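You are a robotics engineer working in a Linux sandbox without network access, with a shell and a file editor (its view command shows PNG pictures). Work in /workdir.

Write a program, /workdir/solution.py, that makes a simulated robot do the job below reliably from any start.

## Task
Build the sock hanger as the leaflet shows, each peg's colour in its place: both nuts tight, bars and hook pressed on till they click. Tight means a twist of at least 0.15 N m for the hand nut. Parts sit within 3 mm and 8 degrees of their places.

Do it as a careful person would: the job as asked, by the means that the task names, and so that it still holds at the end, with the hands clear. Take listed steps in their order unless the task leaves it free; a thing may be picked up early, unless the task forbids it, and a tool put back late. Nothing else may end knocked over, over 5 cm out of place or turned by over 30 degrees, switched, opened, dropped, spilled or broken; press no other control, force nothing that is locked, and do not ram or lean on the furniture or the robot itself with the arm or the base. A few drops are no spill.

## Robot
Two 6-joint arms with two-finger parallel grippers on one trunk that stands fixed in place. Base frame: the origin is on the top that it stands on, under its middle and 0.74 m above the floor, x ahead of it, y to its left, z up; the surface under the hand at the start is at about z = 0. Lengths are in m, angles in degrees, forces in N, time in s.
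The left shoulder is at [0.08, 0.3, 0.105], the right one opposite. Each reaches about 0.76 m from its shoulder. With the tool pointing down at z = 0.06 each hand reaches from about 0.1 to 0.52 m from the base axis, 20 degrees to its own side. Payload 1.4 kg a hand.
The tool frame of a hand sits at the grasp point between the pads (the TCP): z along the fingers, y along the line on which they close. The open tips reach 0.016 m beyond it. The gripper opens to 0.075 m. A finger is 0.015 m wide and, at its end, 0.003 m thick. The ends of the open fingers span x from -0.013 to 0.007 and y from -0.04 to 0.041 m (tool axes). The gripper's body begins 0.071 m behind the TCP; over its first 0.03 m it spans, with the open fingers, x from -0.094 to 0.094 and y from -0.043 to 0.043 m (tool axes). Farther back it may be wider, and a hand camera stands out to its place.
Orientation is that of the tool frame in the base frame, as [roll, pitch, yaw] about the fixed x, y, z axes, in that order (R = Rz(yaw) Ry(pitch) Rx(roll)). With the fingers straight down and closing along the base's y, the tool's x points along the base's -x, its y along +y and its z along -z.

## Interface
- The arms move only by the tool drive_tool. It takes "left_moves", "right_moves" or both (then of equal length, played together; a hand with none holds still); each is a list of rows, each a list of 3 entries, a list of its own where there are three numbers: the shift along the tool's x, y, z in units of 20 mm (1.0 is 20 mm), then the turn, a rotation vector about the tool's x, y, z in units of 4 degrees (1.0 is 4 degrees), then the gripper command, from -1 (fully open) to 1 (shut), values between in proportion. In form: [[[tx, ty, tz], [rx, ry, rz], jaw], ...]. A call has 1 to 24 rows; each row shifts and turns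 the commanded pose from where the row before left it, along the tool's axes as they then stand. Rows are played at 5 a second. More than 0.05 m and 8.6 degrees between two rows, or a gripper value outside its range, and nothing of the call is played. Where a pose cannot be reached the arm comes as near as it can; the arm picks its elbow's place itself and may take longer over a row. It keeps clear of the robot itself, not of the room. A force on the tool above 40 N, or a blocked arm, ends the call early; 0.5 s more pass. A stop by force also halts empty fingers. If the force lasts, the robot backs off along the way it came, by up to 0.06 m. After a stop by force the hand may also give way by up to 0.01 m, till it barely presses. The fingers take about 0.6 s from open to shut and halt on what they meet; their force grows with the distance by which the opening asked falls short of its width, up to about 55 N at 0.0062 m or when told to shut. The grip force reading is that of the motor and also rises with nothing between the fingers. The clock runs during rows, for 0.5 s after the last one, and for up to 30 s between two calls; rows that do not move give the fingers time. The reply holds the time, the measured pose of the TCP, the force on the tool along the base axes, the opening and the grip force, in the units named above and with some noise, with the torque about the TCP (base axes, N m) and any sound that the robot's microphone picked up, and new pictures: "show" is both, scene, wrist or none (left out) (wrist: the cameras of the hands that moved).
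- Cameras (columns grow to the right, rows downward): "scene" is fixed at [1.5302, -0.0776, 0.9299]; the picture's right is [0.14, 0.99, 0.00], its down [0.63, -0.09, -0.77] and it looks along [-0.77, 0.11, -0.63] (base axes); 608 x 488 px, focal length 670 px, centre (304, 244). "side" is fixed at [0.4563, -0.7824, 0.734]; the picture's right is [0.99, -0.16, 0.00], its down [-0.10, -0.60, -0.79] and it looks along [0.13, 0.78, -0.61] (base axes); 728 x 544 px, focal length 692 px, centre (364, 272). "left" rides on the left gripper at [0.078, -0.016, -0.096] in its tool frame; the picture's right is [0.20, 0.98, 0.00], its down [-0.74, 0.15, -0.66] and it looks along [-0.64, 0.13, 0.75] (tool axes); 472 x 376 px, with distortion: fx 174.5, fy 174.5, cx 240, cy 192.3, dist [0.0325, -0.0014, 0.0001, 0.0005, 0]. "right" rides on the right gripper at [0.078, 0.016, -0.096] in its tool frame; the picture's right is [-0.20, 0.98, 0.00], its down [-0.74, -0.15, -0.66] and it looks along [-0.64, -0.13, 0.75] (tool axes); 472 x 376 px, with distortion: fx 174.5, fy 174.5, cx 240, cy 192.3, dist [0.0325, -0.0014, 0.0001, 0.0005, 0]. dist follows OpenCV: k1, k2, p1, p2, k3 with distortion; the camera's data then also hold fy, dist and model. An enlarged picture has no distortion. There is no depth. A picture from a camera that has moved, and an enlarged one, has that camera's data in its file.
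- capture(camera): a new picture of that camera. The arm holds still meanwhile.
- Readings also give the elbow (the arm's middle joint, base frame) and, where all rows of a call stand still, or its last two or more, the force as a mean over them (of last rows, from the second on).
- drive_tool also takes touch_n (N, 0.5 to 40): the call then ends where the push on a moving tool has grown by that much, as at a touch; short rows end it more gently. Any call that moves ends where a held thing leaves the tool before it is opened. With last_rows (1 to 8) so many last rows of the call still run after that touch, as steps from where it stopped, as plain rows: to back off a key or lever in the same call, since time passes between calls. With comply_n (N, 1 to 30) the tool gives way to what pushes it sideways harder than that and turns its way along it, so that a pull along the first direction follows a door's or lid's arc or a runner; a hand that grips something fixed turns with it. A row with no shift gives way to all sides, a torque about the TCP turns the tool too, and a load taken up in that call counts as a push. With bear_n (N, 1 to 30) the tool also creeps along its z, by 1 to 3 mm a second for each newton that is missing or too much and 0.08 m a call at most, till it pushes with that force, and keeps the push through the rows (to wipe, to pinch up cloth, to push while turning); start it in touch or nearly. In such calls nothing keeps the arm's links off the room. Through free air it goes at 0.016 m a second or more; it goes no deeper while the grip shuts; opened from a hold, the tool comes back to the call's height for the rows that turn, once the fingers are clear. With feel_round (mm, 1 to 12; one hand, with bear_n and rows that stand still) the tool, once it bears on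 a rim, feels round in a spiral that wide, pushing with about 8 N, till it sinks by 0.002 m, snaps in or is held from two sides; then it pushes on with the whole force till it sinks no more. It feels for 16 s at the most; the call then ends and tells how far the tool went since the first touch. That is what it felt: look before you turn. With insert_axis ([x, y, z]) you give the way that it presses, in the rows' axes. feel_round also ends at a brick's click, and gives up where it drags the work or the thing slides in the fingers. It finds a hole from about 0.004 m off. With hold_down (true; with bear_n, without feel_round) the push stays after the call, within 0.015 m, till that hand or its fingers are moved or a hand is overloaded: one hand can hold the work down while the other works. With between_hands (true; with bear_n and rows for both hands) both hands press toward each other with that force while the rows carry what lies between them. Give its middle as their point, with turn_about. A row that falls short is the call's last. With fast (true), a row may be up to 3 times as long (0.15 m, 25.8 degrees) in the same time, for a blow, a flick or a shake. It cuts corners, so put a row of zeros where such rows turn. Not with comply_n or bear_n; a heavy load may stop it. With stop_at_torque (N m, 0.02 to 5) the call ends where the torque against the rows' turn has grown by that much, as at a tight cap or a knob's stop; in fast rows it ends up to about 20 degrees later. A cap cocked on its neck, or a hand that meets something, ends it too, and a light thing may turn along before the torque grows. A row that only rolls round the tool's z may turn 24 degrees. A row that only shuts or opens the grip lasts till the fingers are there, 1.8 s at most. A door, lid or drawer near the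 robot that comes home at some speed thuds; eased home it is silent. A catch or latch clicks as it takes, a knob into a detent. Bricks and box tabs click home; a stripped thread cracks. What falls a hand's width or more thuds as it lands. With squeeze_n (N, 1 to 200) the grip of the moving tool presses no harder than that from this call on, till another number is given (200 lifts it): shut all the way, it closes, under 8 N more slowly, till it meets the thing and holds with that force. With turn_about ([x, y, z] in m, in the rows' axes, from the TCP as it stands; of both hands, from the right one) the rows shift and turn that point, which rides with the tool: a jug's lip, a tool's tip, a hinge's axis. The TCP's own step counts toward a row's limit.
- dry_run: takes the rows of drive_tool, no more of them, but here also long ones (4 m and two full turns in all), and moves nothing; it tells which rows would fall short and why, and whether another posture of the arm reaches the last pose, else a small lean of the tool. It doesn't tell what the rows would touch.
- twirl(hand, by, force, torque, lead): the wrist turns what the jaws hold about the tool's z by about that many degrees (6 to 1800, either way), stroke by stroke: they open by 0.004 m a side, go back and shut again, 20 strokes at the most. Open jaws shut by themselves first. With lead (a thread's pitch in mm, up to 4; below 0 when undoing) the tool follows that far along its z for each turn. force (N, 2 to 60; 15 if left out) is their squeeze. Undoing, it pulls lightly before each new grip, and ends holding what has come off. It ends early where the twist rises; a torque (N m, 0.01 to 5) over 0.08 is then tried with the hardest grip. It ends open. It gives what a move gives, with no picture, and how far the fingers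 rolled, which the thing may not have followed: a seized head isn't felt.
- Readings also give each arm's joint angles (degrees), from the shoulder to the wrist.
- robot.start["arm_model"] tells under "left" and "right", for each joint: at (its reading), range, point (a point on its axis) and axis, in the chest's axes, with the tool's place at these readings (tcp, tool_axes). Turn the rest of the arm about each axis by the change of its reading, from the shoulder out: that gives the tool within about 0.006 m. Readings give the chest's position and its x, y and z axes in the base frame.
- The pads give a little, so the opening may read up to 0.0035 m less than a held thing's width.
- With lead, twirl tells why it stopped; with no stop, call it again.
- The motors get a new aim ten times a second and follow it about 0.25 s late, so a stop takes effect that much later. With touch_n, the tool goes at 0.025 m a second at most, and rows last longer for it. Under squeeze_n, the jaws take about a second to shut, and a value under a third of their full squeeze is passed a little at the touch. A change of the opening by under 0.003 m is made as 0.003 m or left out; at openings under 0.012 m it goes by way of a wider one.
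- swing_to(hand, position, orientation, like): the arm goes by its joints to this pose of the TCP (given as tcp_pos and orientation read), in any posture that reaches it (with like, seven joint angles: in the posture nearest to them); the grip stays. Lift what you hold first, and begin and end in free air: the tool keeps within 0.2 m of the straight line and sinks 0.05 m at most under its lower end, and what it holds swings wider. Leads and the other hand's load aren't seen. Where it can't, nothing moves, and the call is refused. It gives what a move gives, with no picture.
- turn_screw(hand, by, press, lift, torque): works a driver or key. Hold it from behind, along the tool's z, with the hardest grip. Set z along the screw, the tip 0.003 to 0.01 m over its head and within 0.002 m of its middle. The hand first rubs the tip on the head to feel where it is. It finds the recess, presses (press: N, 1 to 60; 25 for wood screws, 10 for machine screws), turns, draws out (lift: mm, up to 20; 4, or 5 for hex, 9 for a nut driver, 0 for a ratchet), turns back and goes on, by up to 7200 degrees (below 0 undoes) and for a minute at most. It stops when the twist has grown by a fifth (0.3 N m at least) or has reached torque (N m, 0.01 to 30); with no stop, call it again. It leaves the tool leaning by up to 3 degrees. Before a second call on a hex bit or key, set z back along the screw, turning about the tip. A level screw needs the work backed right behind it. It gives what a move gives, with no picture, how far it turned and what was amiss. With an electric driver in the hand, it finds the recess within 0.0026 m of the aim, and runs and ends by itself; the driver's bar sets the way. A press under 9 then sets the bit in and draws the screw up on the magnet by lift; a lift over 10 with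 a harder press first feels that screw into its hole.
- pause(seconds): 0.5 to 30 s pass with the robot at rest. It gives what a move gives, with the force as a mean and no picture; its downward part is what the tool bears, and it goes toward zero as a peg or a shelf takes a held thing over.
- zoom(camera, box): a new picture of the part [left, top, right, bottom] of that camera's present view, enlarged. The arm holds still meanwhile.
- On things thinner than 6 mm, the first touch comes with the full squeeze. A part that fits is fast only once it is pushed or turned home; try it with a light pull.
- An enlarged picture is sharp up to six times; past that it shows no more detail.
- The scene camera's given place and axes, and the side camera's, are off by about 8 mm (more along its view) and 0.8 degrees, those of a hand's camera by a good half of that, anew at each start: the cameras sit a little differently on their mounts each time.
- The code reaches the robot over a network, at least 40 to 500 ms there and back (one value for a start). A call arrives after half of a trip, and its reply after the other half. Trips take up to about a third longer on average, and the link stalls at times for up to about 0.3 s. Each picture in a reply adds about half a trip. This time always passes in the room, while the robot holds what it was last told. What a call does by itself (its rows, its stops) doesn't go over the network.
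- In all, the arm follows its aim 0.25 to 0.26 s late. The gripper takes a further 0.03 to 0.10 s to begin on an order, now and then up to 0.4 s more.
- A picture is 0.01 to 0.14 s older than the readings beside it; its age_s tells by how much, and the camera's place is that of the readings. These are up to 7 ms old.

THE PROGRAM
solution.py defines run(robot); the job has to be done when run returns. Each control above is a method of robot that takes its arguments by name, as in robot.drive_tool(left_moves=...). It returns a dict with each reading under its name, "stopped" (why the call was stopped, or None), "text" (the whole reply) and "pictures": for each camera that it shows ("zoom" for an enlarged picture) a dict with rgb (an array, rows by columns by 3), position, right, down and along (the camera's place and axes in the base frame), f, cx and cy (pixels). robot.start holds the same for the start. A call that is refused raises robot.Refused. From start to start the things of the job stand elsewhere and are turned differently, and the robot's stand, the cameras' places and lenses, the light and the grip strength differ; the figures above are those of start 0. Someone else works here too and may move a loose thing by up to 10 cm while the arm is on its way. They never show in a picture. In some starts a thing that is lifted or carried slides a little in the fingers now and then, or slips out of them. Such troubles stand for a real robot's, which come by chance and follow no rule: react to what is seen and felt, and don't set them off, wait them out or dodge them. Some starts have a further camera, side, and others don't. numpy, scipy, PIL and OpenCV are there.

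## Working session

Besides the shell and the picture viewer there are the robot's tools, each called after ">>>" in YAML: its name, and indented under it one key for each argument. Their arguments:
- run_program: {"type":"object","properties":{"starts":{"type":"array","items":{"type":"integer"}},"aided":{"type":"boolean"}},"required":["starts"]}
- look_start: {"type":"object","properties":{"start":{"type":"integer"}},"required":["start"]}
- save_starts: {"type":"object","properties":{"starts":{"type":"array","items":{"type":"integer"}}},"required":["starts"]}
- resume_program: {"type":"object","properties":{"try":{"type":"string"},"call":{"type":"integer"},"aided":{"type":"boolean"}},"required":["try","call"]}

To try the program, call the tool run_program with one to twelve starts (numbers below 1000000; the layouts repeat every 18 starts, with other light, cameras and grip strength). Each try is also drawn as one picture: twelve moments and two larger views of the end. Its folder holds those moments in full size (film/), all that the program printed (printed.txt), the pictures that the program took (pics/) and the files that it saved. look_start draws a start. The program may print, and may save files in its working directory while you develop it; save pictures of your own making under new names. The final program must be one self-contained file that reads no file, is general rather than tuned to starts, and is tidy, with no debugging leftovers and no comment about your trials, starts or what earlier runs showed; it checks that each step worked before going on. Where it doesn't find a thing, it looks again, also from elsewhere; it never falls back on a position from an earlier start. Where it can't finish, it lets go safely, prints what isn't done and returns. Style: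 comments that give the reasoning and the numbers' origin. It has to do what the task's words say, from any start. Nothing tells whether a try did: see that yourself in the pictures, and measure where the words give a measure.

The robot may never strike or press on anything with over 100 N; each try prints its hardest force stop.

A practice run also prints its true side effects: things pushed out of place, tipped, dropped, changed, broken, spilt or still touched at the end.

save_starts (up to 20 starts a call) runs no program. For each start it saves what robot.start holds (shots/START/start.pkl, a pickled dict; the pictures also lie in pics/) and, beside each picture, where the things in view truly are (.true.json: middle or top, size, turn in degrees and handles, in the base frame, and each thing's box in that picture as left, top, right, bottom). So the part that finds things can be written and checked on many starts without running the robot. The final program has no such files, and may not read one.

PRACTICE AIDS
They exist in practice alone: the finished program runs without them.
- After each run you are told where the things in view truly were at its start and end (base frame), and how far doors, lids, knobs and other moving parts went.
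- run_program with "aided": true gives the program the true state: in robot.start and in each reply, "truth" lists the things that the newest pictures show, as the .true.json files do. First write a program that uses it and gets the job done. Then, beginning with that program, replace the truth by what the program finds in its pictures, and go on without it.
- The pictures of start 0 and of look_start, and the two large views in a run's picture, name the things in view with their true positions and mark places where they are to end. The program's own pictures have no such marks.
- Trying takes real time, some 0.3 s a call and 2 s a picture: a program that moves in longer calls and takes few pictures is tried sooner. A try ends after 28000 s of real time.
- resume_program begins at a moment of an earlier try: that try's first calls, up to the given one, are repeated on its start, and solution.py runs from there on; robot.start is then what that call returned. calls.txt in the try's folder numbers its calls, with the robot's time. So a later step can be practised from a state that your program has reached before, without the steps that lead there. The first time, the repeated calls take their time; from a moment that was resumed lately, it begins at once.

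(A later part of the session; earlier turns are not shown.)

```bash
cd /workdir && cat src/30_vision.py
```

```text
# ---------------------------------------------------------------- fitting shapes to pictures

class Frame:
    """A pose that is known only so well (cov), perhaps riding on another frame."""

    def __init__(self, T, cov=None, parent=None, shape=None, name=''):
        self.T, self.cov, self.parent, self.shape, self.name = T, cov, parent, shape, name

    def world(self):
        return self.T if self.parent is None else self.parent.world() @ self.T

    def chain(self):
        return [self] + (self.parent.chain() if self.parent else [])


def colour_features(rgb):
    """Log brightness and two chroma values; shading changes only the first."""
    rgb = np.asarray(rgb, np.float32) + 14  # the offset keeps the grain of dark areas small
    total = rgb.sum(-1)
    return np.stack([0.5 * np.log(total), 2.2 * (rgb[..., 0] - rgb[..., 2]) / total,
                     1.3 * (2 * rgb[..., 1] - rgb[..., 0] - rgb[..., 2]) / total], -1)


PAINT_FEATURES = colour_features(list(PAINT.values()))


def camera_pose(picture):
    axes = np.array([picture['right'], picture['down'], picture['along']], float).T
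    return pose(Rotation.from_matrix(axes).as_matrix(), picture['position'])


class View:
    """A picture without distortion, and the frame of the camera that took it."""

    def __init__(self, picture, eye):
        self.rgb, self.eye = np.asarray(picture['rgb']), eye
        self.f, self.centre = picture['f'], np.array([picture['cx'], picture['cy']]) - 0.5
        self.size = np.array(self.rgb.shape[1::-1])
        self.blurred = {}

    def features(self, blur):
        if blur not in self.blurred:
            self.blurred[blur] = colour_features(cv2.GaussianBlur(self.rgb.astype(np.float32), (0, 0), blur))
        return self.blurred[blur]

    def pixels(self, points):
        local = apply(inv(self.eye.world()), points)
        return self.centre + self.f * local[..., :2] / np.maximum(local[..., 2:], 1e-3)

    def rays(self, pixels):
        flat = (np.asarray(pixels, float) - self.centre) / self.f
        return unit(np.concatenate([flat, np.ones_like(flat[..., :1])], -1)) @ self.eye.world()[:3, :3].T

    def shows(self, body):
        """Whether the ball round a body reaches into the picture."""
        x, y, z = apply(inv(self.eye.world()) @ body.world(), body.shape.middle)
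        low, high = -self.centre / self.f, (self.size - self.centre) / self.f
        inside = np.r_[(x, y) - low * z, high * z - (x, y)] / np.hypot(1, np.r_[low, high])
        return min(inside.min(), z) > -body.shape.radius

    def on_level(self, pixels, height):
        rays, origin = self.rays(pixels), self.eye.world()[:3, 3]
        return origin + rays * (height - origin[2]) / rays[..., 2:]


def first_hits(bodies, origin, rays, own=None, skip=None):
    distance, paint = np.full(len(rays), np.inf), np.full(len(rays), -1)
    for body in bodies:
        T = body.world()
        start = (origin - T[:3, 3]) @ T[:3, :3]
        to_middle = T[:3, :3] @ (body.shape.middle - start)
        beside = to_middle @ to_middle - np.maximum(rays @ to_middle, 0) ** 2
        near = np.nonzero(beside < body.shape.radius ** 2)[0]
        if len(near):
            d, p = body.shape.cast(start, rays[near] @ T[:3, :3], skip[near] if body is own else None)
            paint[near], distance[near] = np.where(d < distance[near], p, paint[near]), np.minimum(d, distance[near])
    return distance, paint


class Outline:
    """Points along those edges of a body that a view should show, with the colour step
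    that is to be expected across each."""

    def __init__(self, view, body, scene, spacing):
        self.view, self.body = view, body
        shape, to_body = body.shape, inv(body.world()) @ view.eye.world()
        eye, to_cam = to_body[:3, 3], inv(to_body)
        sight = (shape.a + shape.b) / 2 - eye
        front1, front2 = np.sum(shape.n1 * sight, 1) < 0, np.sum(shape.n2 * sight, 1) < 0
        edges = np.nonzero(shape.drawn & ((front1 != front2) | (front1 & shape.sharp)))[0]
        a, b = apply(to_cam, shape.a[edges]), apply(to_cam, shape.b[edges])

        # Cut the edges to the field of view, then space the points evenly in the picture.
        low, high = (4 - view.centre) / view.f, (view.size - 5 - view.centre) / view.f
        walls = np.array([[1, 0, -low[0]], [-1, 0, high[0]], [0, 1, -low[1]], [0, -1, high[1]], [0, 0, 1]]).T
        room_a, room_b = (p @ walls - [0, 0, 0, 0, 0.015] for p in (a, b))
        cut = room_a / np.where(room_a == room_b, 1e-12, room_a - room_b)
        t0, t1 = np.where(room_a < 0, cut, 0).max(1), np.where(room_b < 0, cut, 1).min(1)
        keep = (t0 < t1) & ~((room_a < 0) & (room_b < 0)).any(1)
        edges, a, b, t0, t1 = edges[keep], a[keep], b[keep], t0[keep], t1[keep]
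        a, b = a + t0[:, None] * (b - a), a + t1[:, None] * (b - a)
        length = view.f * np.linalg.norm(a[:, :2] / a[:, 2:] - b[:, :2] / b[:, 2:], axis=1)
        count = np.floor(length / spacing + (edges * 0.618) % 1).astype(int)
        which = np.repeat(np.arange(len(edges)), count)
        s = (np.arange(len(which)) - np.repeat(np.cumsum(count) - count, count) + 0.5) / count[which]
        s = s * a[which, 2] / (s * a[which, 2] + (1 - s) * b[which, 2])
        edge, t = edges[which], t0[which] + s * (t1 - t0)[which]

        # A rounded edge shows where the line of sight grazes it; a crease shows at its crest.
        run = shape.b[edge] - shape.a[edge]
        core = shape.a[edge] + t[:, None] * run
        crest = unit(shape.n1[edge] + shape.n2[edge])
        out = unit(np.cross(run, core - eye))
        out *= np.where(np.sum(out * crest, 1) < 0, -1, 1)[:, None]
        rim = (front1 != front2)[edge]
        bulge = np.where(rim[:, None], out, crest)
        local = core + shape.r[edge, None] * bulge
        sight = (local - eye) @ body.world()[:3, :3].T
        distance = np.linalg.norm(sight, axis=1)
        behind, paint = first_hits(scene, view.eye.world()[:3, 3], unit(sight), body, shape.owner[edge])
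        own = shape.paints[shape.owner[edge]]
        slack = 0.8 * MM + 1.5 * shape.r[edge]
        seen = (behind > distance - slack) & ~((behind < distance + slack) & (paint == own))

        # Shading can reverse a small step in brightness, but hardly a large one, nor one in hue.
        step = np.where((rim & (paint >= 0))[:, None], PAINT_FEATURES[paint] - PAINT_FEATURES[own], 0)
        step[:, 1:] = np.where((rim & (paint < 0))[:, None], -PAINT_FEATURES[own, 1:], step[:, 1:])
        hued = np.linalg.norm(step[:, 1:], axis=1) > 0.3
        step[:, 0] *= np.where(hued, 0.2, np.abs(step[:, 0]) > 0.3)
        step[~hued, 1:] = 0
        self.step = unit(step)[seen]
        self.plain = (rim & (paint != own))[seen]
        self.local, self.edge, self.t, self.bulge = local[seen], edge[seen], t[seen], bulge[seen]
        normal = (out @ to_cam[:3, :3].T)[seen]
        self.normal = unit(normal[:, :2])
        self.start = view.pixels(apply(body.world(), self.local))

    def offsets(self):
        """How far each point lies outside the place where it was drawn (pixels)."""
        return np.sum((self.view.pixels(apply(self.body.world(), self.local)) - self.start) * self.normal, 1)

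    def gradient(self):
        """The change of the offsets as the points move along the base axes."""
        eye = self.view.eye.world()
        cam = apply(inv(eye) @ self.body.world(), self.local)
        rate = np.c_[self.normal, -np.sum(self.normal * cam[:, :2], 1) / cam[:, 2]] * self.view.f / cam[:, 2:]
        return rate @ eye[:3, :3].T

    def jacobian(self, free):
        points, rate = apply(self.body.world(), self.local), self.gradient()
        out = np.zeros((len(points), 6 * len(free)))
        for i, frame in enumerate(free):
            sign = (frame in self.body.chain()) - (frame in self.view.eye.chain())
            if sign:
                T = frame.world()
                out[:, 6 * i:6 * i + 6] = sign * np.c_[rate @ T[:3, :3], np.cross(points - T[:3, 3], rate) @ T[:3, :3]]
        return out

    def profile(self, steps, pitch, blur):
        """How much the picture looks like each point's edge, at `steps` places to either side."""
        along = np.arange(-steps - 1, steps + 2) * pitch
        total = 0
        for aside in (-1.5, 0.0, 1.5):
            at = (self.start + aside * pitch * self.normal[:, ::-1] * (1, -1))[:, None] + along[:, None] * self.normal[:, None]
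            total = total + cv2.remap(self.view.features(blur), at.astype(np.float32), None, cv2.INTER_LINEAR,
                                      borderMode=cv2.BORDER_REPLICATE)
        slope = (total[:, 2:] - total[:, :-2]) * (blur + 0.7) / (6 * pitch)
        size = np.linalg.norm(slope, axis=2)
        agree = np.einsum('nsk,nk->ns', slope, self.step)
        known = self.step.any(1)[:, None]
        return np.where(known, np.clip(agree, 0, None) * 0.6 + 0.4 * size * (agree > 0), 0.6 * size)


def edge_score(strength):
    return strength / (strength + 0.04)  # a slope of 0.04 is a faint edge, some four times the grain


def edge_peaks(strength, pitch, most=4):
    """Places (pixels) and strengths of the best few edges in each profile."""
    mid, before, after = strength[:, 1:-1], strength[:, :-2], strength[:, 2:]
    peak = np.where((mid > before) & (mid >= after) & (mid > 0.012), mid, 0)
    best = np.argsort(-peak, 1)[:, :most]
    mid, before, after, peak = (np.take_along_axis(v, best, 1) for v in (mid, before, after, peak))
    fine = 0.5 * (before - after) / np.minimum(before - 2 * mid + after, -1e-9)
    return (best + 1 - strength.shape[1] // 2 + np.clip(fine, -0.5, 0.5)) * pitch, peak


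class Fit:
    """Moves the free frames, within their uncertainty, till the bodies' edges lie on edges
    in the views. `scene` is all that can hide them or lie behind them."""

    NOISE = 1.2  # pixels; more than an edge's scatter, since neighbouring points err alike

    def __init__(self, views, bodies, scene, free):
        self.views, self.bodies, self.scene, self.free = views, bodies, scene, free
        self.priors = [frame.T.copy() for frame in free]
        self.prior_cov = np.zeros((6 * len(free),) * 2)
        for i, frame in enumerate(free):
            self.prior_cov[6 * i:6 * i + 6, 6 * i:6 * i + 6] = frame.cov
        self.prior_info = np.linalg.inv(self.prior_cov)
        self.cov, self.outlines, self.matched = self.prior_cov, [], {}
        self.random = np.random.default_rng(0)

    def draw(self, spacing):
        drawn = []
        for view in self.views:
            scene = [body for body in self.scene if view.shows(body)]
            drawn += [Outline(view, body, scene, spacing) for body in self.bodies if body in scene]
        self.outlines = [o for o in drawn if len(o.local)]
        return bool(self.outlines)

    def strayed(self):
        return np.concatenate([pose_step(prior, frame.T) for prior, frame in zip(self.priors, self.free)])

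    def move(self, step):
        for i, frame in enumerate(self.free):
            frame.T = step_pose(frame.T, step[6 * i:6 * i + 6])

    def jacobian(self):
        return np.concatenate([o.jacobian(self.free) for o in self.outlines])

    def search(self, scale):
        """Tries many poses at random and closes in on the best; this gets past wrong edges
        that would trap the refinement. Returns how widely it looked (pixels)."""
        if not self.draw(9):
            return 0.0
        J, cov = self.jacobian(), self.prior_cov * scale ** 2
        width = float(np.clip(3 * np.percentile(np.sqrt(np.sum(J @ cov * J, 1)), 80), 4, 90))
        pitch = max(1.0, width / 24)
        steps = int(width / pitch) + 2
        strength = np.concatenate([o.profile(steps, pitch, round(max(1.0, 0.7 * pitch), 1)) for o in self.outlines])
        some = self.random.permutation(len(J))[:500]
        J, score = (J[some] / pitch).astype(np.float32), edge_score(strength[some]).astype(np.float32)
        score -= score.mean(1, keepdims=True)
        score[:, [0, -1]] = 0
        mean, strayed, rows = np.zeros(len(cov)), self.strayed(), np.arange(len(J)) * score.shape[1]
        for soften in (3.0, 2.2, 1.6, 1.2, 0.9, 0.6, 0.4):
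            soft = cv2.GaussianBlur(score, (2 * int(3 * soften) + 3, 1), soften).ravel()
            trials = mean + self.random.standard_normal((1200, len(cov))) @ np.linalg.cholesky(cov).T
            at = np.clip(trials.astype(np.float32) @ J.T + steps + 0.5, 0, 2 * steps).astype(np.int32)
            far = np.sum((trials + strayed) @ self.prior_info * (trials + strayed), 1)
            best = trials[np.argsort(0.1 * far - soft[at + rows].sum(1))[:40]]
            mean, cov = best[:15].mean(0), 1.2 * np.cov(best.T) + 0.08 * cov
        self.move(mean)
        return width

    def refine(self, widths):
        """Least squares on the nearest likely edges, with an ever narrower idea of near."""
        if not self.draw(6):
            return
        steps = int(2.5 * widths[0]) + 2
        place, strength = edge_peaks(np.concatenate([o.profile(steps, 1.0, 0.9) for o in self.outlines]), 1.0)
        merit = edge_score(strength) * np.sqrt(strength / np.maximum(strength[:, :1], 1e-9))
        rows = np.arange(len(place))
        for width in widths:
            J = self.jacobian()
            miss = place - np.concatenate([o.offsets() for o in self.outlines])[:, None]
            likely = merit * np.exp(-0.5 * (miss / width) ** 2)
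            pick = likely.argmax(1)
            miss, weight = miss[rows, pick], likely[rows, pick] / self.NOISE ** 2
            self.cov = np.linalg.inv(J.T * weight @ J + self.prior_info)
            self.move(self.cov @ (J.T @ (weight * miss) - self.prior_info @ self.strayed()))
        self.miss, self.weight = miss, weight
        found = np.split((np.abs(miss) < 1.5) & (strength[rows, pick] > 0.02),
                         np.cumsum([len(o.local) for o in self.outlines])[:-1])
        self.matched = {(o.view, o.body): hit[o.plain] for o, hit in zip(self.outlines, found)}

    def solve(self, search=True):
        scale = 1.0
        while search and self.search(scale) > 14 and scale > 0.05:
            scale *= 0.35
        self.refine((4, 3, 2.5, 2))
        self.refine((2, 1.5, 1.2, 1, 1))
        return self

    def support(self, body=None, view=None):
        """Which share of the expected outline was found, and how many points that is of."""
        hits = [hit for (v, b), hit in self.matched.items() if body in (None, b) and view in (None, v)]
        hits = np.concatenate(hits) if hits else np.zeros(0)
        return (float(hits.mean()) if len(hits) else 0.0), len(hits)

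    def cov_of(self, frame):
        i = 6 * self.free.index(frame)
        return self.cov[i:i + 6, i:i + 6]

    def undo(self):
        for frame, prior in zip(self.free, self.priors):
            frame.T = prior.copy()
```

```bash
cd /workdir && cat src/40_kinematics.py src/50_things.py
```

```text
# ---------------------------------------------------------------- kinematics

# Link lengths (m), worked out from the joint axes in arm_model.
SHOULDER, UPPER_ARM, FOREARM, WRIST = 0.02, 0.264, 0.25224, 0.0739
FOREARM_BEND = 13.76 * DEG
TCP_FROM_WRIST = np.array([0.044, 0.0, 0.1664])


def turns(axis, angles):
    """Rotation matrices about x, y or z (0, 1, 2) for an array of angles."""
    out = np.zeros(np.shape(angles) + (3, 3))
    i, j = (axis + 1) % 3, (axis + 2) % 3
    out[..., axis, axis] = 1
    out[..., i, i] = out[..., j, j] = np.cos(angles)
    out[..., j, i], out[..., i, j] = np.sin(angles), -np.sin(angles)
    return out


def poses(rot, pos):
    rot, pos = np.asarray(rot), np.asarray(pos, float)
    out = np.zeros(np.broadcast_shapes(rot.shape[:-2], pos.shape[:-1]) + (4, 4))
    out[..., :3, :3], out[..., :3, 3], out[..., 3, 3] = rot, pos, 1
    return out


def pointing(heading, tilt, roll=0.0):
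    """Tool axes for fingers that lean out of the vertical by `tilt`, toward `heading`."""
    return turns(2, heading) @ turns(1, np.pi - np.asarray(tilt)) @ turns(2, roll)


class Kinematics:
    """Joint vectors hold the six real joints (radians): swing, shoulder, elbow, wrist pitch,
    wrist yaw and roll, signed alike for both arms. All methods take batches."""

    REAL = [0, 1, 3, 4, 5, 6]
    ZERO = np.array([0, 0, 0, 0, 90, 0])

    def __init__(self, model, chest):
        mirror = np.sign(model['axis'][0][2])
        self.signs = np.array([mirror, 1, 1, 1, mirror, mirror])
        self.base = np.add(chest, [*model['point'][0][:2], model['point'][1][2]]).round(3)
        self.low, self.high = np.sort([self.from_reading(side) for side in np.transpose(model['range'])], 0)

    def from_reading(self, angles):
        return (np.asarray(angles, float)[self.REAL] - self.ZERO) * self.signs * DEG

    def to_reading(self, q):
        return np.insert(q / DEG * self.signs + self.ZERO, 2, 0.0).tolist()

    def chain(self, q):
        """The tool's pose, a point on each joint's axis, and each axis."""
        q = np.moveaxis(np.asarray(q, float), -1, 0)
        swing = turns(2, q[0])
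        links = [swing @ turns(1, a) for a in (q[1], q[1] + q[2] - FOREARM_BEND, q[1] + q[2] + q[3])]
        points = [self.base + 0 * swing[..., 0], self.base + SHOULDER * swing[..., 0]]
        for link, length in zip(links, (UPPER_ARM, FOREARM, WRIST)):
            points.append(points[-1] + length * link[..., 2])
        rot = links[2] @ turns(0, q[4]) @ turns(2, q[5])
        axes = [swing[..., 2]] + 3 * [swing[..., 1]] + [links[2][..., 0], rot[..., 2]]
        return poses(rot, points[-1] + rot @ TCP_FROM_WRIST), np.stack(points + points[-1:], -2), np.stack(axes, -2)

    def tool(self, q):
        return self.chain(q)[0]

    def jacobian(self, q, point=None):
        """Shift of a point on the tool (the TCP if left out) and turn, per radian of each joint."""
        T, points, axes = self.chain(q)
        return np.r_[np.cross(axes, (T[:3, 3] if point is None else point) - points).T, axes.T]

    def joints(self, T):
        """The elbow-up posture for a tool pose; NaN where the arm is too short."""
        rot = T[..., :3, :3]
        wrist = T[..., :3, 3] - rot @ TCP_FROM_WRIST - self.base
        swing = np.arctan2(wrist[..., 1], wrist[..., 0])
        rot = turns(2, -swing) @ rot
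        pitch = np.arctan2(rot[..., 0, 2], rot[..., 2, 2]) % (2 * math.pi)
        yaw, roll = -np.arcsin(np.clip(rot[..., 1, 2], -1, 1)), np.arctan2(rot[..., 1, 0], rot[..., 1, 1])
        out = np.hypot(wrist[..., 0], wrist[..., 1]) - SHOULDER - WRIST * np.sin(pitch)
        up = wrist[..., 2] - WRIST * np.cos(pitch)
        cosine = (out ** 2 + up ** 2 - UPPER_ARM ** 2 - FOREARM ** 2) / (2 * UPPER_ARM * FOREARM)
        bend = np.arccos(np.where(np.abs(cosine) < 1, cosine, np.nan))
        shoulder = np.arctan2(out, up) - np.arctan2(FOREARM * np.sin(bend), UPPER_ARM + FOREARM * np.cos(bend))
        elbow = bend + FOREARM_BEND
        return np.stack([swing, shoulder, elbow, pitch - shoulder - elbow, yaw, roll], -1)

    def margin(self, q):
        """How far the nearest joint is from its stop, a straight elbow counted as one (radians)."""
        room = np.minimum(np.minimum(q - self.low, self.high - q).min(-1), q[..., 2] - FOREARM_BEND - 12 * DEG)
        return np.nan_to_num(room, nan=-1.0)


# ---------------------------------------------------------------- the things and the hand

# All sizes are in mm, measured on enlarged pictures. In the frames of the tray (the mat with
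# its wooden holders) and of the spine, x runs along the spine, from the racks to the rails.
SPINE_TOP, MAT_TOP, RACK_TOP, RAIL_TOP = 88, 8, 76, 20
TENONS, STUD, SPINE_EYE, BAR_EYE, BEAM = (80, 135), 38, 170.1, 81.8, 14
TENON_HEIGHT, STUD_HEIGHT, PLATE, COLUMN_TOP, POST_TOP = 10, 24, 7, 46, 59
PEG_LENGTH, PEG_HEAD, NUT_HEIGHT = 58, 15, 22
RACK_ROWS, RACK_PITCH = (-228, -272), 46


def eye(x, y, z, wall, paint):
    return [box(x, (y[0], y[0] + wall), z, paint, 0.7), box(x, (y[1] - wall, y[1]), z, paint, 0.7),
            box((x[0], x[0] + wall), y, z, paint, 0.7), box((x[1] - wall, x[1]), y, z, paint, 0.7)]


def hole(x, z, radius):
    return rod((x, 0, z - 0.1), (x, 0, z + 0.02), radius, 'hole', lines='outline')


def tray_shape():
    solids = [box(about(0, 740), about(0, 255), (-3, MAT_TOP), 'mat', 3.5),
              box(about(0, 860), (-330, 190), (-5, 0), 'table', lines='none')]
    for side in (-1, 1):
        block = about(side * 107.5, 16.2)
        solids += [box(block, about(0, 40.2), (MAT_TOP, SPINE_TOP - BEAM), 'wood', 0.5),
                   box(block, (10.35, 20.1), (71, 84), 'wood', 0.5), box(block, (-20.1, -10.35), (71, 84), 'wood', 0.5),
                   box((211.7, 358), about(side * 45, 10.6), (MAT_TOP, RAIL_TOP), 'wood', 0.5)]
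        solids += [box(about(x, 20), (side * 118, side * 109.8), (MAT_TOP, 74), 'wood', 0.5) for x in RACK_ROWS]
    return Shape(solids + [box(about(x, 20.2), about(0, 236), (68, RACK_TOP), 'wood', 0.5) for x in RACK_ROWS])


def spine_shape():
    solids = [box(about(0, 323), about(0, 20.6), (-BEAM, 0), 'white', 1.9)]
    for side in (-1, 1):
        solids += eye(about(side * SPINE_EYE, 19.4), about(0, 25.4), (-BEAM, 0), 3.7, 'white')
        x = side * STUD
        solids += [rod((x, 0, 0), (x, 0, 22.2), 2.9, 'brass'), rod((x, 0, 22.2), (x, 0, STUD_HEIGHT), 2.9, 'brass', 2)]
        for x in side * np.array(TENONS):
            solids += [box(about(x, 8), about(0, 8), (-1, 8), 'white', lines='outline'),
                       taper(about(x, 8), about(0, 8), 8, about(x, 6.3), about(0, 6.3), TENON_HEIGHT, 'white')]
    return Shape(solids)


def bar_shape():
    solids = [box(about(0, 12.9), about(0, 140), (0, BEAM), 'teal', 1.6),
              box(about(0, 17), about(0, 16.3), (0, BEAM), 'teal', 0.7)]
    for side in (-1, 1):
        solids += eye(about(0, 19.7), about(side * BAR_EYE, 25.7), (0, BEAM), 4, 'teal')
    return Shape(solids)


def peg_shape(paint):
    widths = [(17.3, 0), (17.3, 16.7), (11.4, 34.8), (13.15, 42.2), (7.65, PEG_LENGTH)]
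    return Shape([box(about(0, 13.7), about(0, 23.6), (0, PEG_HEAD), paint, 1.8)] +
                 [taper(about(0, 10.3), about(0, w0), -z0, about(0, 10.3), about(0, w1), -z1, paint)
                  for (w0, z0), (w1, z1) in zip(widths, widths[1:])])


def nut_shape():
    return Shape([rod((0, 0, 0), (0, 0, 7), 7.1, 'steel'), rod((0, 0, 7), (0, 0, 21), 11, 'orange', sides=24),
                  rod((0, 0, 21), (0, 0, NUT_HEIGHT), 11, 'orange', 10.2, sides=24), hole(0, NUT_HEIGHT, 3)])


def post_shape():
    return Shape([box(about(0, 100), about(0, 22.2), (0, PLATE), 'grey', 0.5),
                  rod((0, 0, PLATE), (0, 0, COLUMN_TOP), 7.5, 'grey'), rod((0, 0, COLUMN_TOP), (0, 0, 57.5), 5, 'grey'),
                  rod((0, 0, 57.5), (0, 0, POST_TOP), 5, 'grey', 4.1), hole(-STUD, PLATE, 3.4), hole(STUD, PLATE, 3.4)])


def hook_shape():
    bend = [(19.2 * math.cos(a), 0, 58.4 + 19.2 * math.sin(a)) for a in np.linspace(239.5, -21, 11) * DEG]
    wire = [(0, 0, 20.5), (0, 0, 33.2)] + bend
    return Shape([rod((0, 0, 0), (0, 0, 20.5), 11, 'white')] +
                 [rod(a, b, 4, 'white', sides=12, lines='outline') for a, b in zip(wire, wire[1:])])


# The leaflet's frame lies under the middle of its front edge, with y to the reader.
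LEAFLET_WIDTH, LEAFLET_SLOPE, LEAFLET_DEPTH, BOARD = 423, 301, 191, 3
LEAFLET_BOARD = pose(rot_x(30 * DEG), (0, 0, 4 * MM))


def leaflet_shape():
    board = box(about(0, LEAFLET_WIDTH), (-BOARD, 0), (0, LEAFLET_SLOPE), 'paper')
    return Shape([Solid(*np.split(apply(LEAFLET_BOARD, board.corners), 2), 'paper', lines='outline'),
                  box(about(0, 420), (-LEAFLET_DEPTH, -3), (0, 4), 'paper', lines='outline'),
                  *(taper(about(x, 3), (-182, -4), 4, about(x, 3), about(-117, 3), 196, 'paper', 'none') for x in (-130, 130))])


SHAPES = {'tray': tray_shape(), 'spine': spine_shape(), 'bar': bar_shape(), 'nut': nut_shape(),
          'post': post_shape(), 'hook': hook_shape(), 'leaflet': leaflet_shape(),
          **{paint: peg_shape(paint) for paint in ('blue', 'yellow', 'red')}}
SKINS = {name: shape.skin(0.03 if name == 'leaflet' else 0.008) for name, shape in SHAPES.items() if name != 'tray'}

# Sections of a finger along the tool's z: z, both ends in x, inner and outer face from the pad.
FINGER = [(13, -5.2, 6, 0.1, 2.1), (11, -7.3, 6.4, 0.2, 2.4), (-3, -19.8, 6.4, 0.4, 4.6),
          (-17, -32.5, 6.6, 1.2, 7.7), (-31, -44.5, 6.5, 2, 13.9), (-45, -61.6, 7, 3.3, 19.6),
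          (-58, -95, 5, 4, 28), (-69, -95, 5, 4, 28)]
TIP, FULL_OPENING = 16, 75 * MM  # the tips touch things a little beyond where they are seen to end


def finger_shape(side):
    rings = [np.array(oblong((x0, x1), (side * y0, side * y1), z)) * MM for z, x0, x1, y0, y1 in FINGER]
    return Shape([Solid(a, b, 'black', lines='outline' if b[0, 2] > -50 * MM else 'none')
                  for a, b in zip(rings, rings[1:])])


def palm_shape(mount):
    """The gripper's body, and the camera on its stalk: a 20 mm cube just behind the lens."""
    cube = box(about(0, 21), about(0, 21), about(-15.5, 21), 'black').corners
    return Shape([box((-95, 7), about(0, 90), (-88, -67), 'black', lines='none'),
                  rod((-44, 0, -88), (-44, 0, -195), 28.2, 'black', lines='outline'),
                  rod((-20, 0, -116), apply(mount, cube.mean(0)) / MM, 6, 'black', sides=4, lines='none'),
                  Solid(*np.split(apply(mount, cube), 2), 'black', lines='none')])


FINGER_SHAPES = {side: finger_shape(side) for side in (-1, 1)}
FINGER_SKINS = {side: np.r_[FINGER_SHAPES[side].skin(11 * MM),
                            np.array([(x, side * y, TIP) for x in (-5, 6) for y in (0, 3)]) * MM] for side in (-1, 1)}

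# The arm's three links and its foot as round bars, and the post between the arms.
LINK_RADIUS = 0.046
LINK_SHAPES = [Shape([rod((0, 0, -30), (0, 0, length / MM + 30), LINK_RADIUS / MM, 'white', sides=8, lines='none')])
               for length in (UPPER_ARM, FOREARM, WRIST)]
FOOT_SHAPE = Shape([rod((0, 0, -105), (0, 0, 0), 42, 'black', sides=8, lines='none'),
                    box(about(0, 76), about(0, 204), (-105, -35), 'clear', lines='none')])
TRUNK_SHAPE = Shape([rod((0, 0, z0), (0, 0, z1), r0, 'black', r1, sides=12, lines='none')
                     for z0, z1, r0, r1 in ((0, 50, 51, 51), (50, 115, 46, 27), (115, 900, 22, 22))])
```

```bash
cd /workdir && cat src/60_arm.py src/70_cell.py
```

```text
# ---------------------------------------------------------------- the arms

class Trouble(Exception):
    """A step did not work out."""


class Camera:
    def __init__(self, name, picture, frame):
        self.name, self.frame = name, frame
        self.f, self.centre = picture['f'], np.array([picture['cx'], picture['cy']])
        self.size = np.array(np.shape(picture['rgb'])[1::-1])

    def box_round(self, points):
        """The part of the picture that holds these points, in the picture's own shape."""
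        local = apply(inv(self.frame.world()), points)
        pixels = np.clip(self.centre + self.f * local[:, :2] / np.maximum(local[:, 2:], 0.01), 0, self.size)
        half = self.size / 2 * np.clip(np.max(np.ptp(pixels, axis=0) / self.size), 1 / 6, 1)
        middle = np.clip((pixels.min(0) + pixels.max(0)) / 2, half, self.size - half)
        return [int(round(v)) for v in (*(middle - half), *(middle + half))]


class Arm:
    """Joint vectors come in three kinds: as aimed (`aim`), as read (`q`), and as they truly are.
    Friction parts the first two; offsets, sag and play part the last two."""

    STIFFNESS = np.array([80, 80, 80, 10, 10, 10])  # N m a radian, from pressing on the mat
    MASSES = np.array([1.3, 0.85, 0.8, 0.8])  # kg, rough: the three links and the hand
    BAND = np.array([0.23, 0.85, 0.45, 0.48, 0.38, 0.3]) * DEG  # how far a joint trails its aim
    SCATTER = np.array([0.1, 0.13, 0.4, 0.38, 0.1, 0.1]) * DEG  # how much that differs from move to move
    BASE, OFFSET, SAG, PLAY = (slice(i, i + 6) for i in (0, 6, 12, 18))
    PLAY_SIZE = np.array([0.1, 0.1, 0.1, 0.25, 0.25, 0.25]) * DEG

    def __init__(self, robot, side):
        start, self.robot, self.side = robot.start, robot, side
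        self.kin = Kinematics(start['arm_model'][side], start['chest position'])
        self.errors = np.zeros(24)
        self.errors[self.SAG] = np.array([0, 0.1, 0.15, 0.6, 0.6, 0.6]) * DEG
        self.cov = np.diag(np.r_[np.array([8, 8, 3]) * MM, np.array([0.3, 0.3, 1]) * DEG,
                                 np.array([0.5, 1, 1, 1.8, 1.8, 1.8]) * DEG,
                                 np.array([0.01, 0.1, 0.15, 0.8, 0.8, 0.8]) * DEG, self.PLAY_SIZE] ** 2)
        self.lag = np.c_[np.zeros(6), self.BAND]
        self.lag_cov = np.array([np.diag([0.3 * band, 0.25 * band]) ** 2 for band in self.BAND])

        self.hand = Frame(self.tool_reading(start), name=side)
        self.told_mount = inv(self.hand.T) @ camera_pose(start['pictures'][side])
        self.camera = Camera(side, start['pictures'][side], Frame(self.told_mount.copy(), spread(5, 0.5), self.hand))
        self.palm = Frame(np.eye(4), None, self.hand, palm_shape(self.told_mount), 'palm')
        self.palm_skin = self.palm.shape.skin(16 * MM)
        self.fingers = [Frame(np.eye(4), None, self.hand, FINGER_SHAPES[s], 'finger') for s in (-1, 1)]
        self.links = [Frame(np.eye(4), shape=shape, name='link') for shape in LINK_SHAPES]
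        self.foot = Frame(shift(*self.kin.base), shape=FOOT_SHAPE, name='foot')
        self.q = self.kin.joints(self.hand.T)
        self.aim, self.jaw, self.load = None, -1.0, None
        self.read(start)

    def bodies(self):
        return [self.palm] + self.fingers + self.links

    # --- where the hand truly is

    def weight_torques(self, q):
        T, points, axes = self.kin.chain(q)
        centres = np.r_[(points[1:4] + points[2:5]) / 2, [apply(T, (-0.035, 0, -0.1))]]
        torques = np.einsum('jk,jmk->jm', axes, np.cross(centres - points[:, None], -9.81 * UP)) * self.MASSES
        return np.sum(torques * (np.arange(4) >= np.array([0, 0, 1, 2, 3, 3])[:, None]), 1)

    def bend(self, q):
        return self.errors[self.OFFSET] + self.errors[self.PLAY] + self.errors[self.SAG] * self.weight_torques(q)

    def base(self):
        return step_pose(shift(*self.kin.base), self.errors[self.BASE]) @ shift(*-self.kin.base)

    def joints(self, tools=None):
        """True joints for true tool poses (the present one if left out)."""
        return self.kin.joints(inv(self.base()) @ (self.hand.T if tools is None else tools))

    def reading_for(self, true):
        return true - self.bend(true - self.bend(self.q))

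    def error_rates(self):
        """How the hand moves, along its own axes, with each of the errors."""
        true = self.q + self.bend(self.q)
        T, J = self.kin.tool(true), self.kin.jacobian(true)
        base = np.eye(6)
        base[:3, 3:] = np.cross(np.eye(3), T[:3, 3] - self.kin.base).T
        return np.kron(np.eye(2), T[:3, :3].T) @ np.c_[base, J, J * self.weight_torques(self.q), J]

    def set_joints(self, q):
        # The play in the joints is drawn anew over some 20 degrees of motion, and a little at any move.
        kept = 0.97 * math.exp(-np.abs(q - self.q).max() / (20 * DEG)) if np.abs(q - self.q).max() > 0.1 * DEG else 1
        scale = np.ones(24)
        scale[self.PLAY] = kept
        self.errors, self.cov = self.errors * scale, self.cov * np.outer(scale, scale)
        self.cov[self.PLAY, self.PLAY] += np.diag(self.PLAY_SIZE ** 2) * (1 - kept ** 2)
        self.q = q
        self.place()

    def place(self):
        T, points, axes = self.kin.chain(self.q + self.bend(self.q))
        H = self.error_rates()
        self.hand.T, self.hand.cov = self.base() @ T, H @ self.cov @ H.T + spread(0.05, 0.02)
        for link, a, b in zip(self.links, points[1:], points[2:]):
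            link.T = self.base() @ pose(np.c_[np.cross(axes[1], unit(b - a)), axes[1], unit(b - a)], a)

    def learn_place(self, before, cov):
        """Takes a fitted pose of the hand (it was thought at `before`) into the errors."""
        gain = self.cov @ self.error_rates().T @ np.linalg.inv(self.hand.cov)
        fitted = self.hand.T
        self.cov = self.cov - gain @ (self.hand.cov - cov) @ gain.T
        self.errors = self.errors + gain @ pose_step(before, fitted)
        self.place()
        self.errors[self.PLAY] += np.nan_to_num(self.joints(fitted) - self.joints())
        self.place()

    def tool_reading(self, reply):
        angles = Rotation.from_euler('xyz', reply[self.side + '_orientation'], degrees=True)
        return pose(angles.as_matrix(), reply[self.side + '_tcp_pos'])

    def read(self, reply):
        # The tool's pose is told ten times finer than the joint angles are.
        q = self.kin.joints(self.tool_reading(reply))
        told = self.kin.from_reading(reply[self.side + '_joint angles'])
        self.set_joints(q if np.all(np.abs(q - told) < 0.5 * DEG) else told)
        self.width, self.force = reply[self.side + '_grip_width'], np.array(reply[self.side + '_wrist_force'])
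        self.torque = np.array(reply[self.side + '_wrist_torque'])
        for finger, side in zip(self.fingers, (-1, 1)):
            finger.T = shift(y=side * self.width / 2)

    # --- the arm as an obstacle

    def skin(self, opening):
        return np.concatenate([self.palm_skin] + [FINGER_SKINS[s] + (0, s * opening / 2, 0) for s in (-1, 1)])

    def layout(self, joints):
        """Tool poses, and points along the links, for a batch of true joints."""
        tools, points, _ = self.kin.chain(joints)
        parts = np.linspace(0, 1, 6)[:, None, None, None]
        along = points[:, 1:4] + parts * (points[:, 2:5] - points[:, 1:4])
        return self.base() @ tools, apply(self.base(), np.moveaxis(along, 0, 1).reshape(len(tools), -1, 3))

    # --- moving

    def learn_lag(self, before, way):
        """Each joint that was sent one way shows how far it trails: bias + way * band."""
        drift = min(1.0, 0.003 + np.abs(self.q - before).max() / (60 * DEG))
        for j in range(6):
            cov = self.lag_cov[j] = self.lag_cov[j] + drift * np.diag([0.2, 0.1]) ** 2 * self.BAND[j] ** 2
            if way[j] and self.aim is not None:
                h = np.array([1, way[j]])
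                gain = cov @ h / (h @ cov @ h + self.SCATTER[j] ** 2)
                self.lag[j] += gain * np.clip(self.aim[j] - self.q[j] - h @ self.lag[j], -3 * self.SCATTER[j], 3 * self.SCATTER[j])
                self.lag_cov[j] = cov - np.outer(gain, h @ cov)
        self.lag = np.clip(self.lag, np.outer(self.BAND, (-2, 0.4)), np.outer(self.BAND, (2, 2.2)))

    def swing(self, aim):
        """Sets the joints' aim outright, whatever it was before."""
        T = self.kin.tool(aim)
        try:
            reply = self.robot.swing_to(hand=self.side, position=T[:3, 3].tolist(), like=self.kin.to_reading(aim),
                                        orientation=Rotation.from_matrix(T[:3, :3]).as_euler('xyz', degrees=True).tolist())
        except self.robot.Refused as refusal:
            raise Trouble(f'the {self.side} arm would not move ({refusal})')
        self.aim = aim
        return self.took(reply)

    def took(self, reply):
        self.read(reply)
        if reply['stopped'] or any(key.startswith(self.side + ' hand out of reach') for key in reply):
            self.aim = None  # the robot has changed the aim, and doesn't tell to what
        return reply

    def nudge(self, T, free=True):
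        """One step to a tool pose, each joint aimed past its mark by what friction holds back.
        A joint that is right already is aimed at its place, where friction keeps it."""
        true = self.joints(T)
        if self.kin.margin(true) < -6 * DEG:
            raise Trouble(f'out of the {self.side} arm\'s reach')
        before, want = self.q, self.reading_for(true)
        way = np.sign(want - before) * (np.abs(want - before) > 0.3 * self.SCATTER)
        reply = self.swing(want + self.lag[:, 0] + way * self.lag[:, 1])
        self.learn_lag(before, way * free)
        return reply

    def settle(self, T, within=0.7 * MM, tries=4):
        """Nudges till the TCP is this close to a pose; in height three times that will do."""
        for _ in range(tries):
            miss = (T[:3, 3] - self.hand.T[:3, 3]) * (1, 1, 1 / 3)
            if np.linalg.norm(miss) < within and np.linalg.norm(pose_step(self.hand.T, T)[3:]) < within / 0.04:
                break
            self.nudge(T)

    def play(self, aims, **options):
        """Plays joint aims as rows; an aim that is the present one holds still."""
        if self.aim is None:
            self.swing(self.q + self.lag[:, 0])
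        tools = self.kin.tool(np.array([self.aim] + list(aims)))
        steps = [np.round(pose_step(a, b), 9) for a, b in zip(tools, tools[1:])]
        rows = [[(s[:3] / 0.02).tolist(), (s[3:] / (4 * DEG)).tolist(), float(self.jaw)] for s in steps]
        for first in range(0, len(rows), 24):
            reply = self.robot.drive_tool(**{self.side + '_moves': rows[first:first + 24]}, **options)
            self.aim = aims[:first + 24][-1]
            self.took(reply)
            if self.aim is None:
                break
        return reply

    def follow(self, path, pace=1.0, free=True, **options):
        """Goes along a dense path of true joints, easing in and out."""
        tools = self.kin.tool(path)
        steps = np.array([pose_step(a, b) for a, b in zip(tools, tools[1:])])
        cost = np.maximum(np.linalg.norm(steps[:, :3], axis=1) / 0.038, np.linalg.norm(steps[:, 3:], axis=1) / (6.5 * DEG))
        done = np.r_[0, np.cumsum(np.maximum(cost, np.abs(np.diff(path, axis=0)).max(1) / (9 * DEG)) + 1e-9)] / pace
        count = 2
        while True:
            speed = np.minimum(1, np.minimum(0.45 * np.arange(1, count + 1), 0.3 * np.arange(count, 0, -1)))
            if speed.sum() >= done[-1]:
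                break
            count += 1
        marks = np.cumsum(speed) / speed.sum() * done[-1]
        before, way, aims = self.q, np.zeros(6), []
        stuck = before
        for true in np.transpose([np.interp(marks, done, column) for column in path.T]):
            want = self.reading_for(true)
            way = np.where(np.abs(want - stuck) > 0.15 * DEG, np.sign(want - stuck), way)
            stuck = np.where(np.abs(want - stuck) > 0.15 * DEG, want, stuck)
            aims.append(np.clip(want + self.lag[:, 0] + way * self.lag[:, 1], self.kin.low, self.kin.high))
        reply = self.play(aims, **options)
        self.learn_lag(before, way * free)
        return reply

    def line(self, A, B):
        """True joints along the straight way between two tool poses."""
        step = pose_step(A, B)
        count = int(max(np.linalg.norm(step[:3]) / 0.012, np.linalg.norm(step[3:]) / (3 * DEG))) + 2
        return self.joints(np.array([step_pose(A, part * step) for part in np.linspace(0, 1, count)]))

    def slide(self, T, pace=0.6, **options):
        path = self.line(self.hand.T, T)
        if self.kin.margin(path).min() < -6 * DEG:
            raise Trouble(f'out of the {self.side} arm\'s reach')
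        return self.follow(path, pace, **options)

    def set_jaws(self, opening, squeeze=None):
        self.jaw = float(np.clip(1 - 2 * opening / FULL_OPENING, -1, 1))
        if self.aim is None:
            self.swing(self.q + self.lag[:, 0])
        return self.play([self.aim], **({'squeeze_n': squeeze} if squeeze else {}))


# ---------------------------------------------------------------- the workplace

def cube(middle, half):
    return np.asarray(middle) + np.array(list(np.ndindex(2, 2, 2))) * 2 * np.asarray(half) - half


def spaced(path, step):
    """The same path of joints in even steps."""
    done = np.r_[0, np.cumsum(np.linalg.norm(np.diff(path, axis=0) * (1, 1, 1, 0.6, 0.6, 0.4), axis=1) + 1e-9)]
    marks = np.linspace(0, done[-1], int(done[-1] / step) + 3)
    return np.transpose([np.interp(marks, done, column) for column in path.T])


def relaxed(path, faults):
    """Bends a path, like a taut string, away from where it has faults (Gauss-Newton)."""
    for turn in range(26):
        path = spaced(path, max(5 - 0.17 * turn, 2.2 - 0.02 * turn) * DEG)
        trials = path[1:-1, None] + 0.002 * np.eye(7, 6, -1)
        miss = faults(trials.reshape(-1, 6)).reshape(len(trials), 7, -1) + 4 * MM
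        if turn > 15 and miss.max() < 2.5 * MM:
            break
        weight = (miss[:, :1] > 0) / np.sqrt(1 + np.sum(miss[:, :1] > 0, 2, keepdims=True))
        rates = (miss[:, 1:] - miss[:, :1]) / 0.002 * weight
        bend = np.diff(np.eye(len(path)), 2, axis=0)
        tension = 0.002 * np.kron(bend.T @ bend + 0.01 * np.eye(len(path)), np.eye(6))[6:-6, 6:-6]
        pull = (rates @ (miss[:, :1] * weight).transpose(0, 2, 1)).ravel() + 0.002 * (bend.T @ bend @ path)[1:-1].ravel()
        step = np.linalg.solve(block_diag(*(rates @ rates.transpose(0, 2, 1))) + tension + 0.001 * np.eye(len(pull)), pull)
        path[1:-1] -= np.clip(step, -5 * DEG, 5 * DEG).reshape(-1, 6)
    return path


class Cell:
    """All that is known of the workplace, with the means to look at it and to move in it."""

    HOME = {'left': np.array([-6, -12, 88, 66, 0, 0]) * DEG, 'right': np.array([-55, 20, 50, 60, 0, 0]) * DEG}

    def __init__(self, robot):
        self.robot, pictures = robot, robot.start['pictures']
        self.arms = [Arm(robot, side) for side in ('left', 'right')]
        self.fixed = [Camera(name, pictures[name], Frame(camera_pose(pictures[name]), spread((8, 8, 14), 0.8)))
                      for name in ('scene', 'side') if name in pictures]
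        self.stand = [Frame(np.eye(4), shape=TRUNK_SHAPE, name='trunk')] + [arm.foot for arm in self.arms]
        self.things, self.random = [], np.random.default_rng(0)

    def add(self, name, T, parent=None):
        self.things.append(Frame(T, None, parent, SHAPES[name], name))
        return self.things[-1]

    def scene(self):
        return self.things + self.stand + [body for arm in self.arms for body in arm.bodies()]

    # --- looking

    def snap(self, camera, points=None):
        """An enlarged picture of the region that holds these points (the whole view if left out)."""
        box = [0, 0, *map(int, camera.size)] if points is None else camera.box_round(points)
        picture = self.robot.zoom(camera=camera.name, box=box)['pictures']['zoom']
        for arm in self.arms:
            if arm.camera is camera:
                q = arm.kin.joints(camera_pose(picture) @ inv(arm.told_mount))
                arm.set_joints(q if np.all(np.abs(q - arm.q) < 2 * DEG) else arm.q)
        return View(picture, camera.frame)

    def fit(self, views, free, bodies, search=True):
        """Fits the `free` frames to the views, and with them the cameras and hands concerned."""
        eyes = [view.eye for view in views]
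        arms = [arm for arm in self.arms if any(arm.hand in frame.chain() for frame in eyes + bodies)]
        fixed = [camera.frame for camera in self.fixed if camera.frame in eyes]
        before = [arm.hand.T for arm in arms]
        fit = Fit(views, bodies, self.scene(), [arm.hand for arm in arms] + fixed + free).solve(search)
        fit.keep = lambda: self.keep(fit, arms, before, fixed)
        return fit

    def keep(self, fit, arms, before, fixed):
        # Small faults in the shapes don't average out, so no fit is trusted beyond these floors.
        for arm, T in zip(arms, before):
            cov = fit.cov_of(arm.hand) + spread(0.25, 0.1)
            arm.learn_place(T, np.linalg.inv(np.linalg.inv(cov) + 0.02 * np.linalg.inv(arm.hand.cov)))
        for frame in fixed:
            frame.cov = fit.cov_of(frame) + spread((0.3, 0.3, 1), 0.02)

    def find_mount(self, arm):
        """The fingers, open and nearly shut, show where the camera truly sits on the hand."""
        for opening in (FULL_OPENING, 0.02):
            arm.set_jaws(opening)
            tips = np.concatenate([apply(finger.world(), cube((-0.02, 0, -0.012), (0.032, 0.014, 0.034))) for finger in arm.fingers])
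            fit = Fit([self.snap(arm.camera, tips)], arm.fingers, self.scene(), [arm.camera.frame]).solve()
            if fit.support()[0] < 0.4:
                fit.undo()
                return False
            arm.camera.frame.cov = fit.cov + spread(0.4, 0.1)
        return True

    # --- moving

    def gaps(self, arm, joints, opening, ignore=(), load=None, reach=0.03):
        """The gap from each point of an arm and its load to all else, for a batch of true joints."""
        tools, links = arm.layout(joints)
        skin = arm.skin(opening)
        if load is not None:
            skin = np.r_[skin, apply(load.T, SKINS[load.name])]
        points = skin @ tools[:, :3, :3].transpose(0, 2, 1) + tools[:, None, :3, 3]
        of_skin, of_links = np.minimum(points[..., 2], reach), np.full(links.shape[:2], reach + LINK_RADIUS)
        low, high = points.min(1), points.max(1)
        for body in self.scene():
            if body in ignore or body is arm.load or body in arm.bodies():
                continue
            T = body.world()
            corners = apply(T, cube(body.shape.middle, (body.shape.high - body.shape.low) / 2))
            near = np.nonzero(np.all((high > corners.min(0) - reach) & (low < corners.max(0) + reach), 1))[0]
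            if len(near):
                of_skin[near] = np.minimum(of_skin[near], body.shape.gap(apply(inv(T), points[near]), reach))
            if body is not arm.foot and corners[:, 2].max() > 0.135:
                of_links = np.minimum(of_links, body.shape.gap(apply(inv(T), links), reach + LINK_RADIUS))
        if load is not None and load.shape.radius > 0.15:
            T = tools @ load.T
            of_links = np.minimum(of_links, load.shape.gap((links - T[:, None, :3, 3]) @ T[:, :3, :3], reach + LINK_RADIUS))
        return np.c_[of_skin, of_links - LINK_RADIUS]

    def route(self, arm, goal, opening, room, lean=math.pi):
        """A path of true joints that keeps `room` from things (near its ends, what these have)
        and leans the hand by no more than `lean`."""
        start = arm.joints()
        ends = np.array([start, goal])
        had, tips = self.gaps(arm, ends, opening, load=arm.load, reach=room), arm.kin.tool(ends)
        play = min(4 * DEG, *arm.kin.margin(ends))

        def faults(joints):
            """By how much each demand is missed, in metres or, for angles, as an arc of 0.2 m."""
            tools = arm.kin.tool(joints)
            away = np.linalg.norm(tools[:, None, :3, 3] - tips[:, :3, 3], axis=2)
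            need = np.minimum(room, (had.min(1) - 4 * MM + 0.12 * away).min(1))
            leaning = np.arccos(np.clip((tools[:, :3, :3] @ tips[0, 2, :3])[:, 2], -1, 1))
            return np.c_[need[:, None] - self.gaps(arm, joints, opening, load=arm.load, reach=room + 6 * MM),
                         0.2 * (leaning - lean), 0.2 * (play - 2 * DEG - arm.kin.margin(joints))]

        # Drawing the shoulder back raises the hand from any posture.
        arches = [np.array([start, start - back, goal - back, goal]) for back in np.outer((0, 6, 12, 22), np.eye(6)[1] * DEG)]
        for k, arch in enumerate(arches + arches[::-1]):
            path = spaced(arch if k < len(arches) else relaxed(arch, faults), 1.5 * DEG)
            if all(faults(path[i::5]).max() < max(MM, (k - 3) * 0.13 * had.min()) for i in range(min(5, len(path)))):
                return path
        raise Trouble(f'no free way for the {arm.side} arm')

    def travel(self, arm, T, opening=None, pace=1.0, room=0.018, lean=math.pi):
        goal = arm.joints(T) if np.ndim(T) == 2 else T
        if arm.kin.margin(goal) < -3 * DEG:
            raise Trouble(f'out of the {arm.side} arm\'s reach')
        path = self.route(arm, goal, max(arm.width, opening or 0), room, lean)
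        if opening is not None:
            arm.jaw = 1 - 2 * opening / FULL_OPENING
        reply = arm.follow(path, pace)
        if reply['stopped']:
            raise Trouble(f'the {arm.side} arm was stopped: {reply["stopped"]}')

    def rest(self, arm):
        if np.abs(arm.joints() - self.HOME[arm.side]).max() > 3 * DEG:
            self.travel(arm, self.HOME[arm.side])
```

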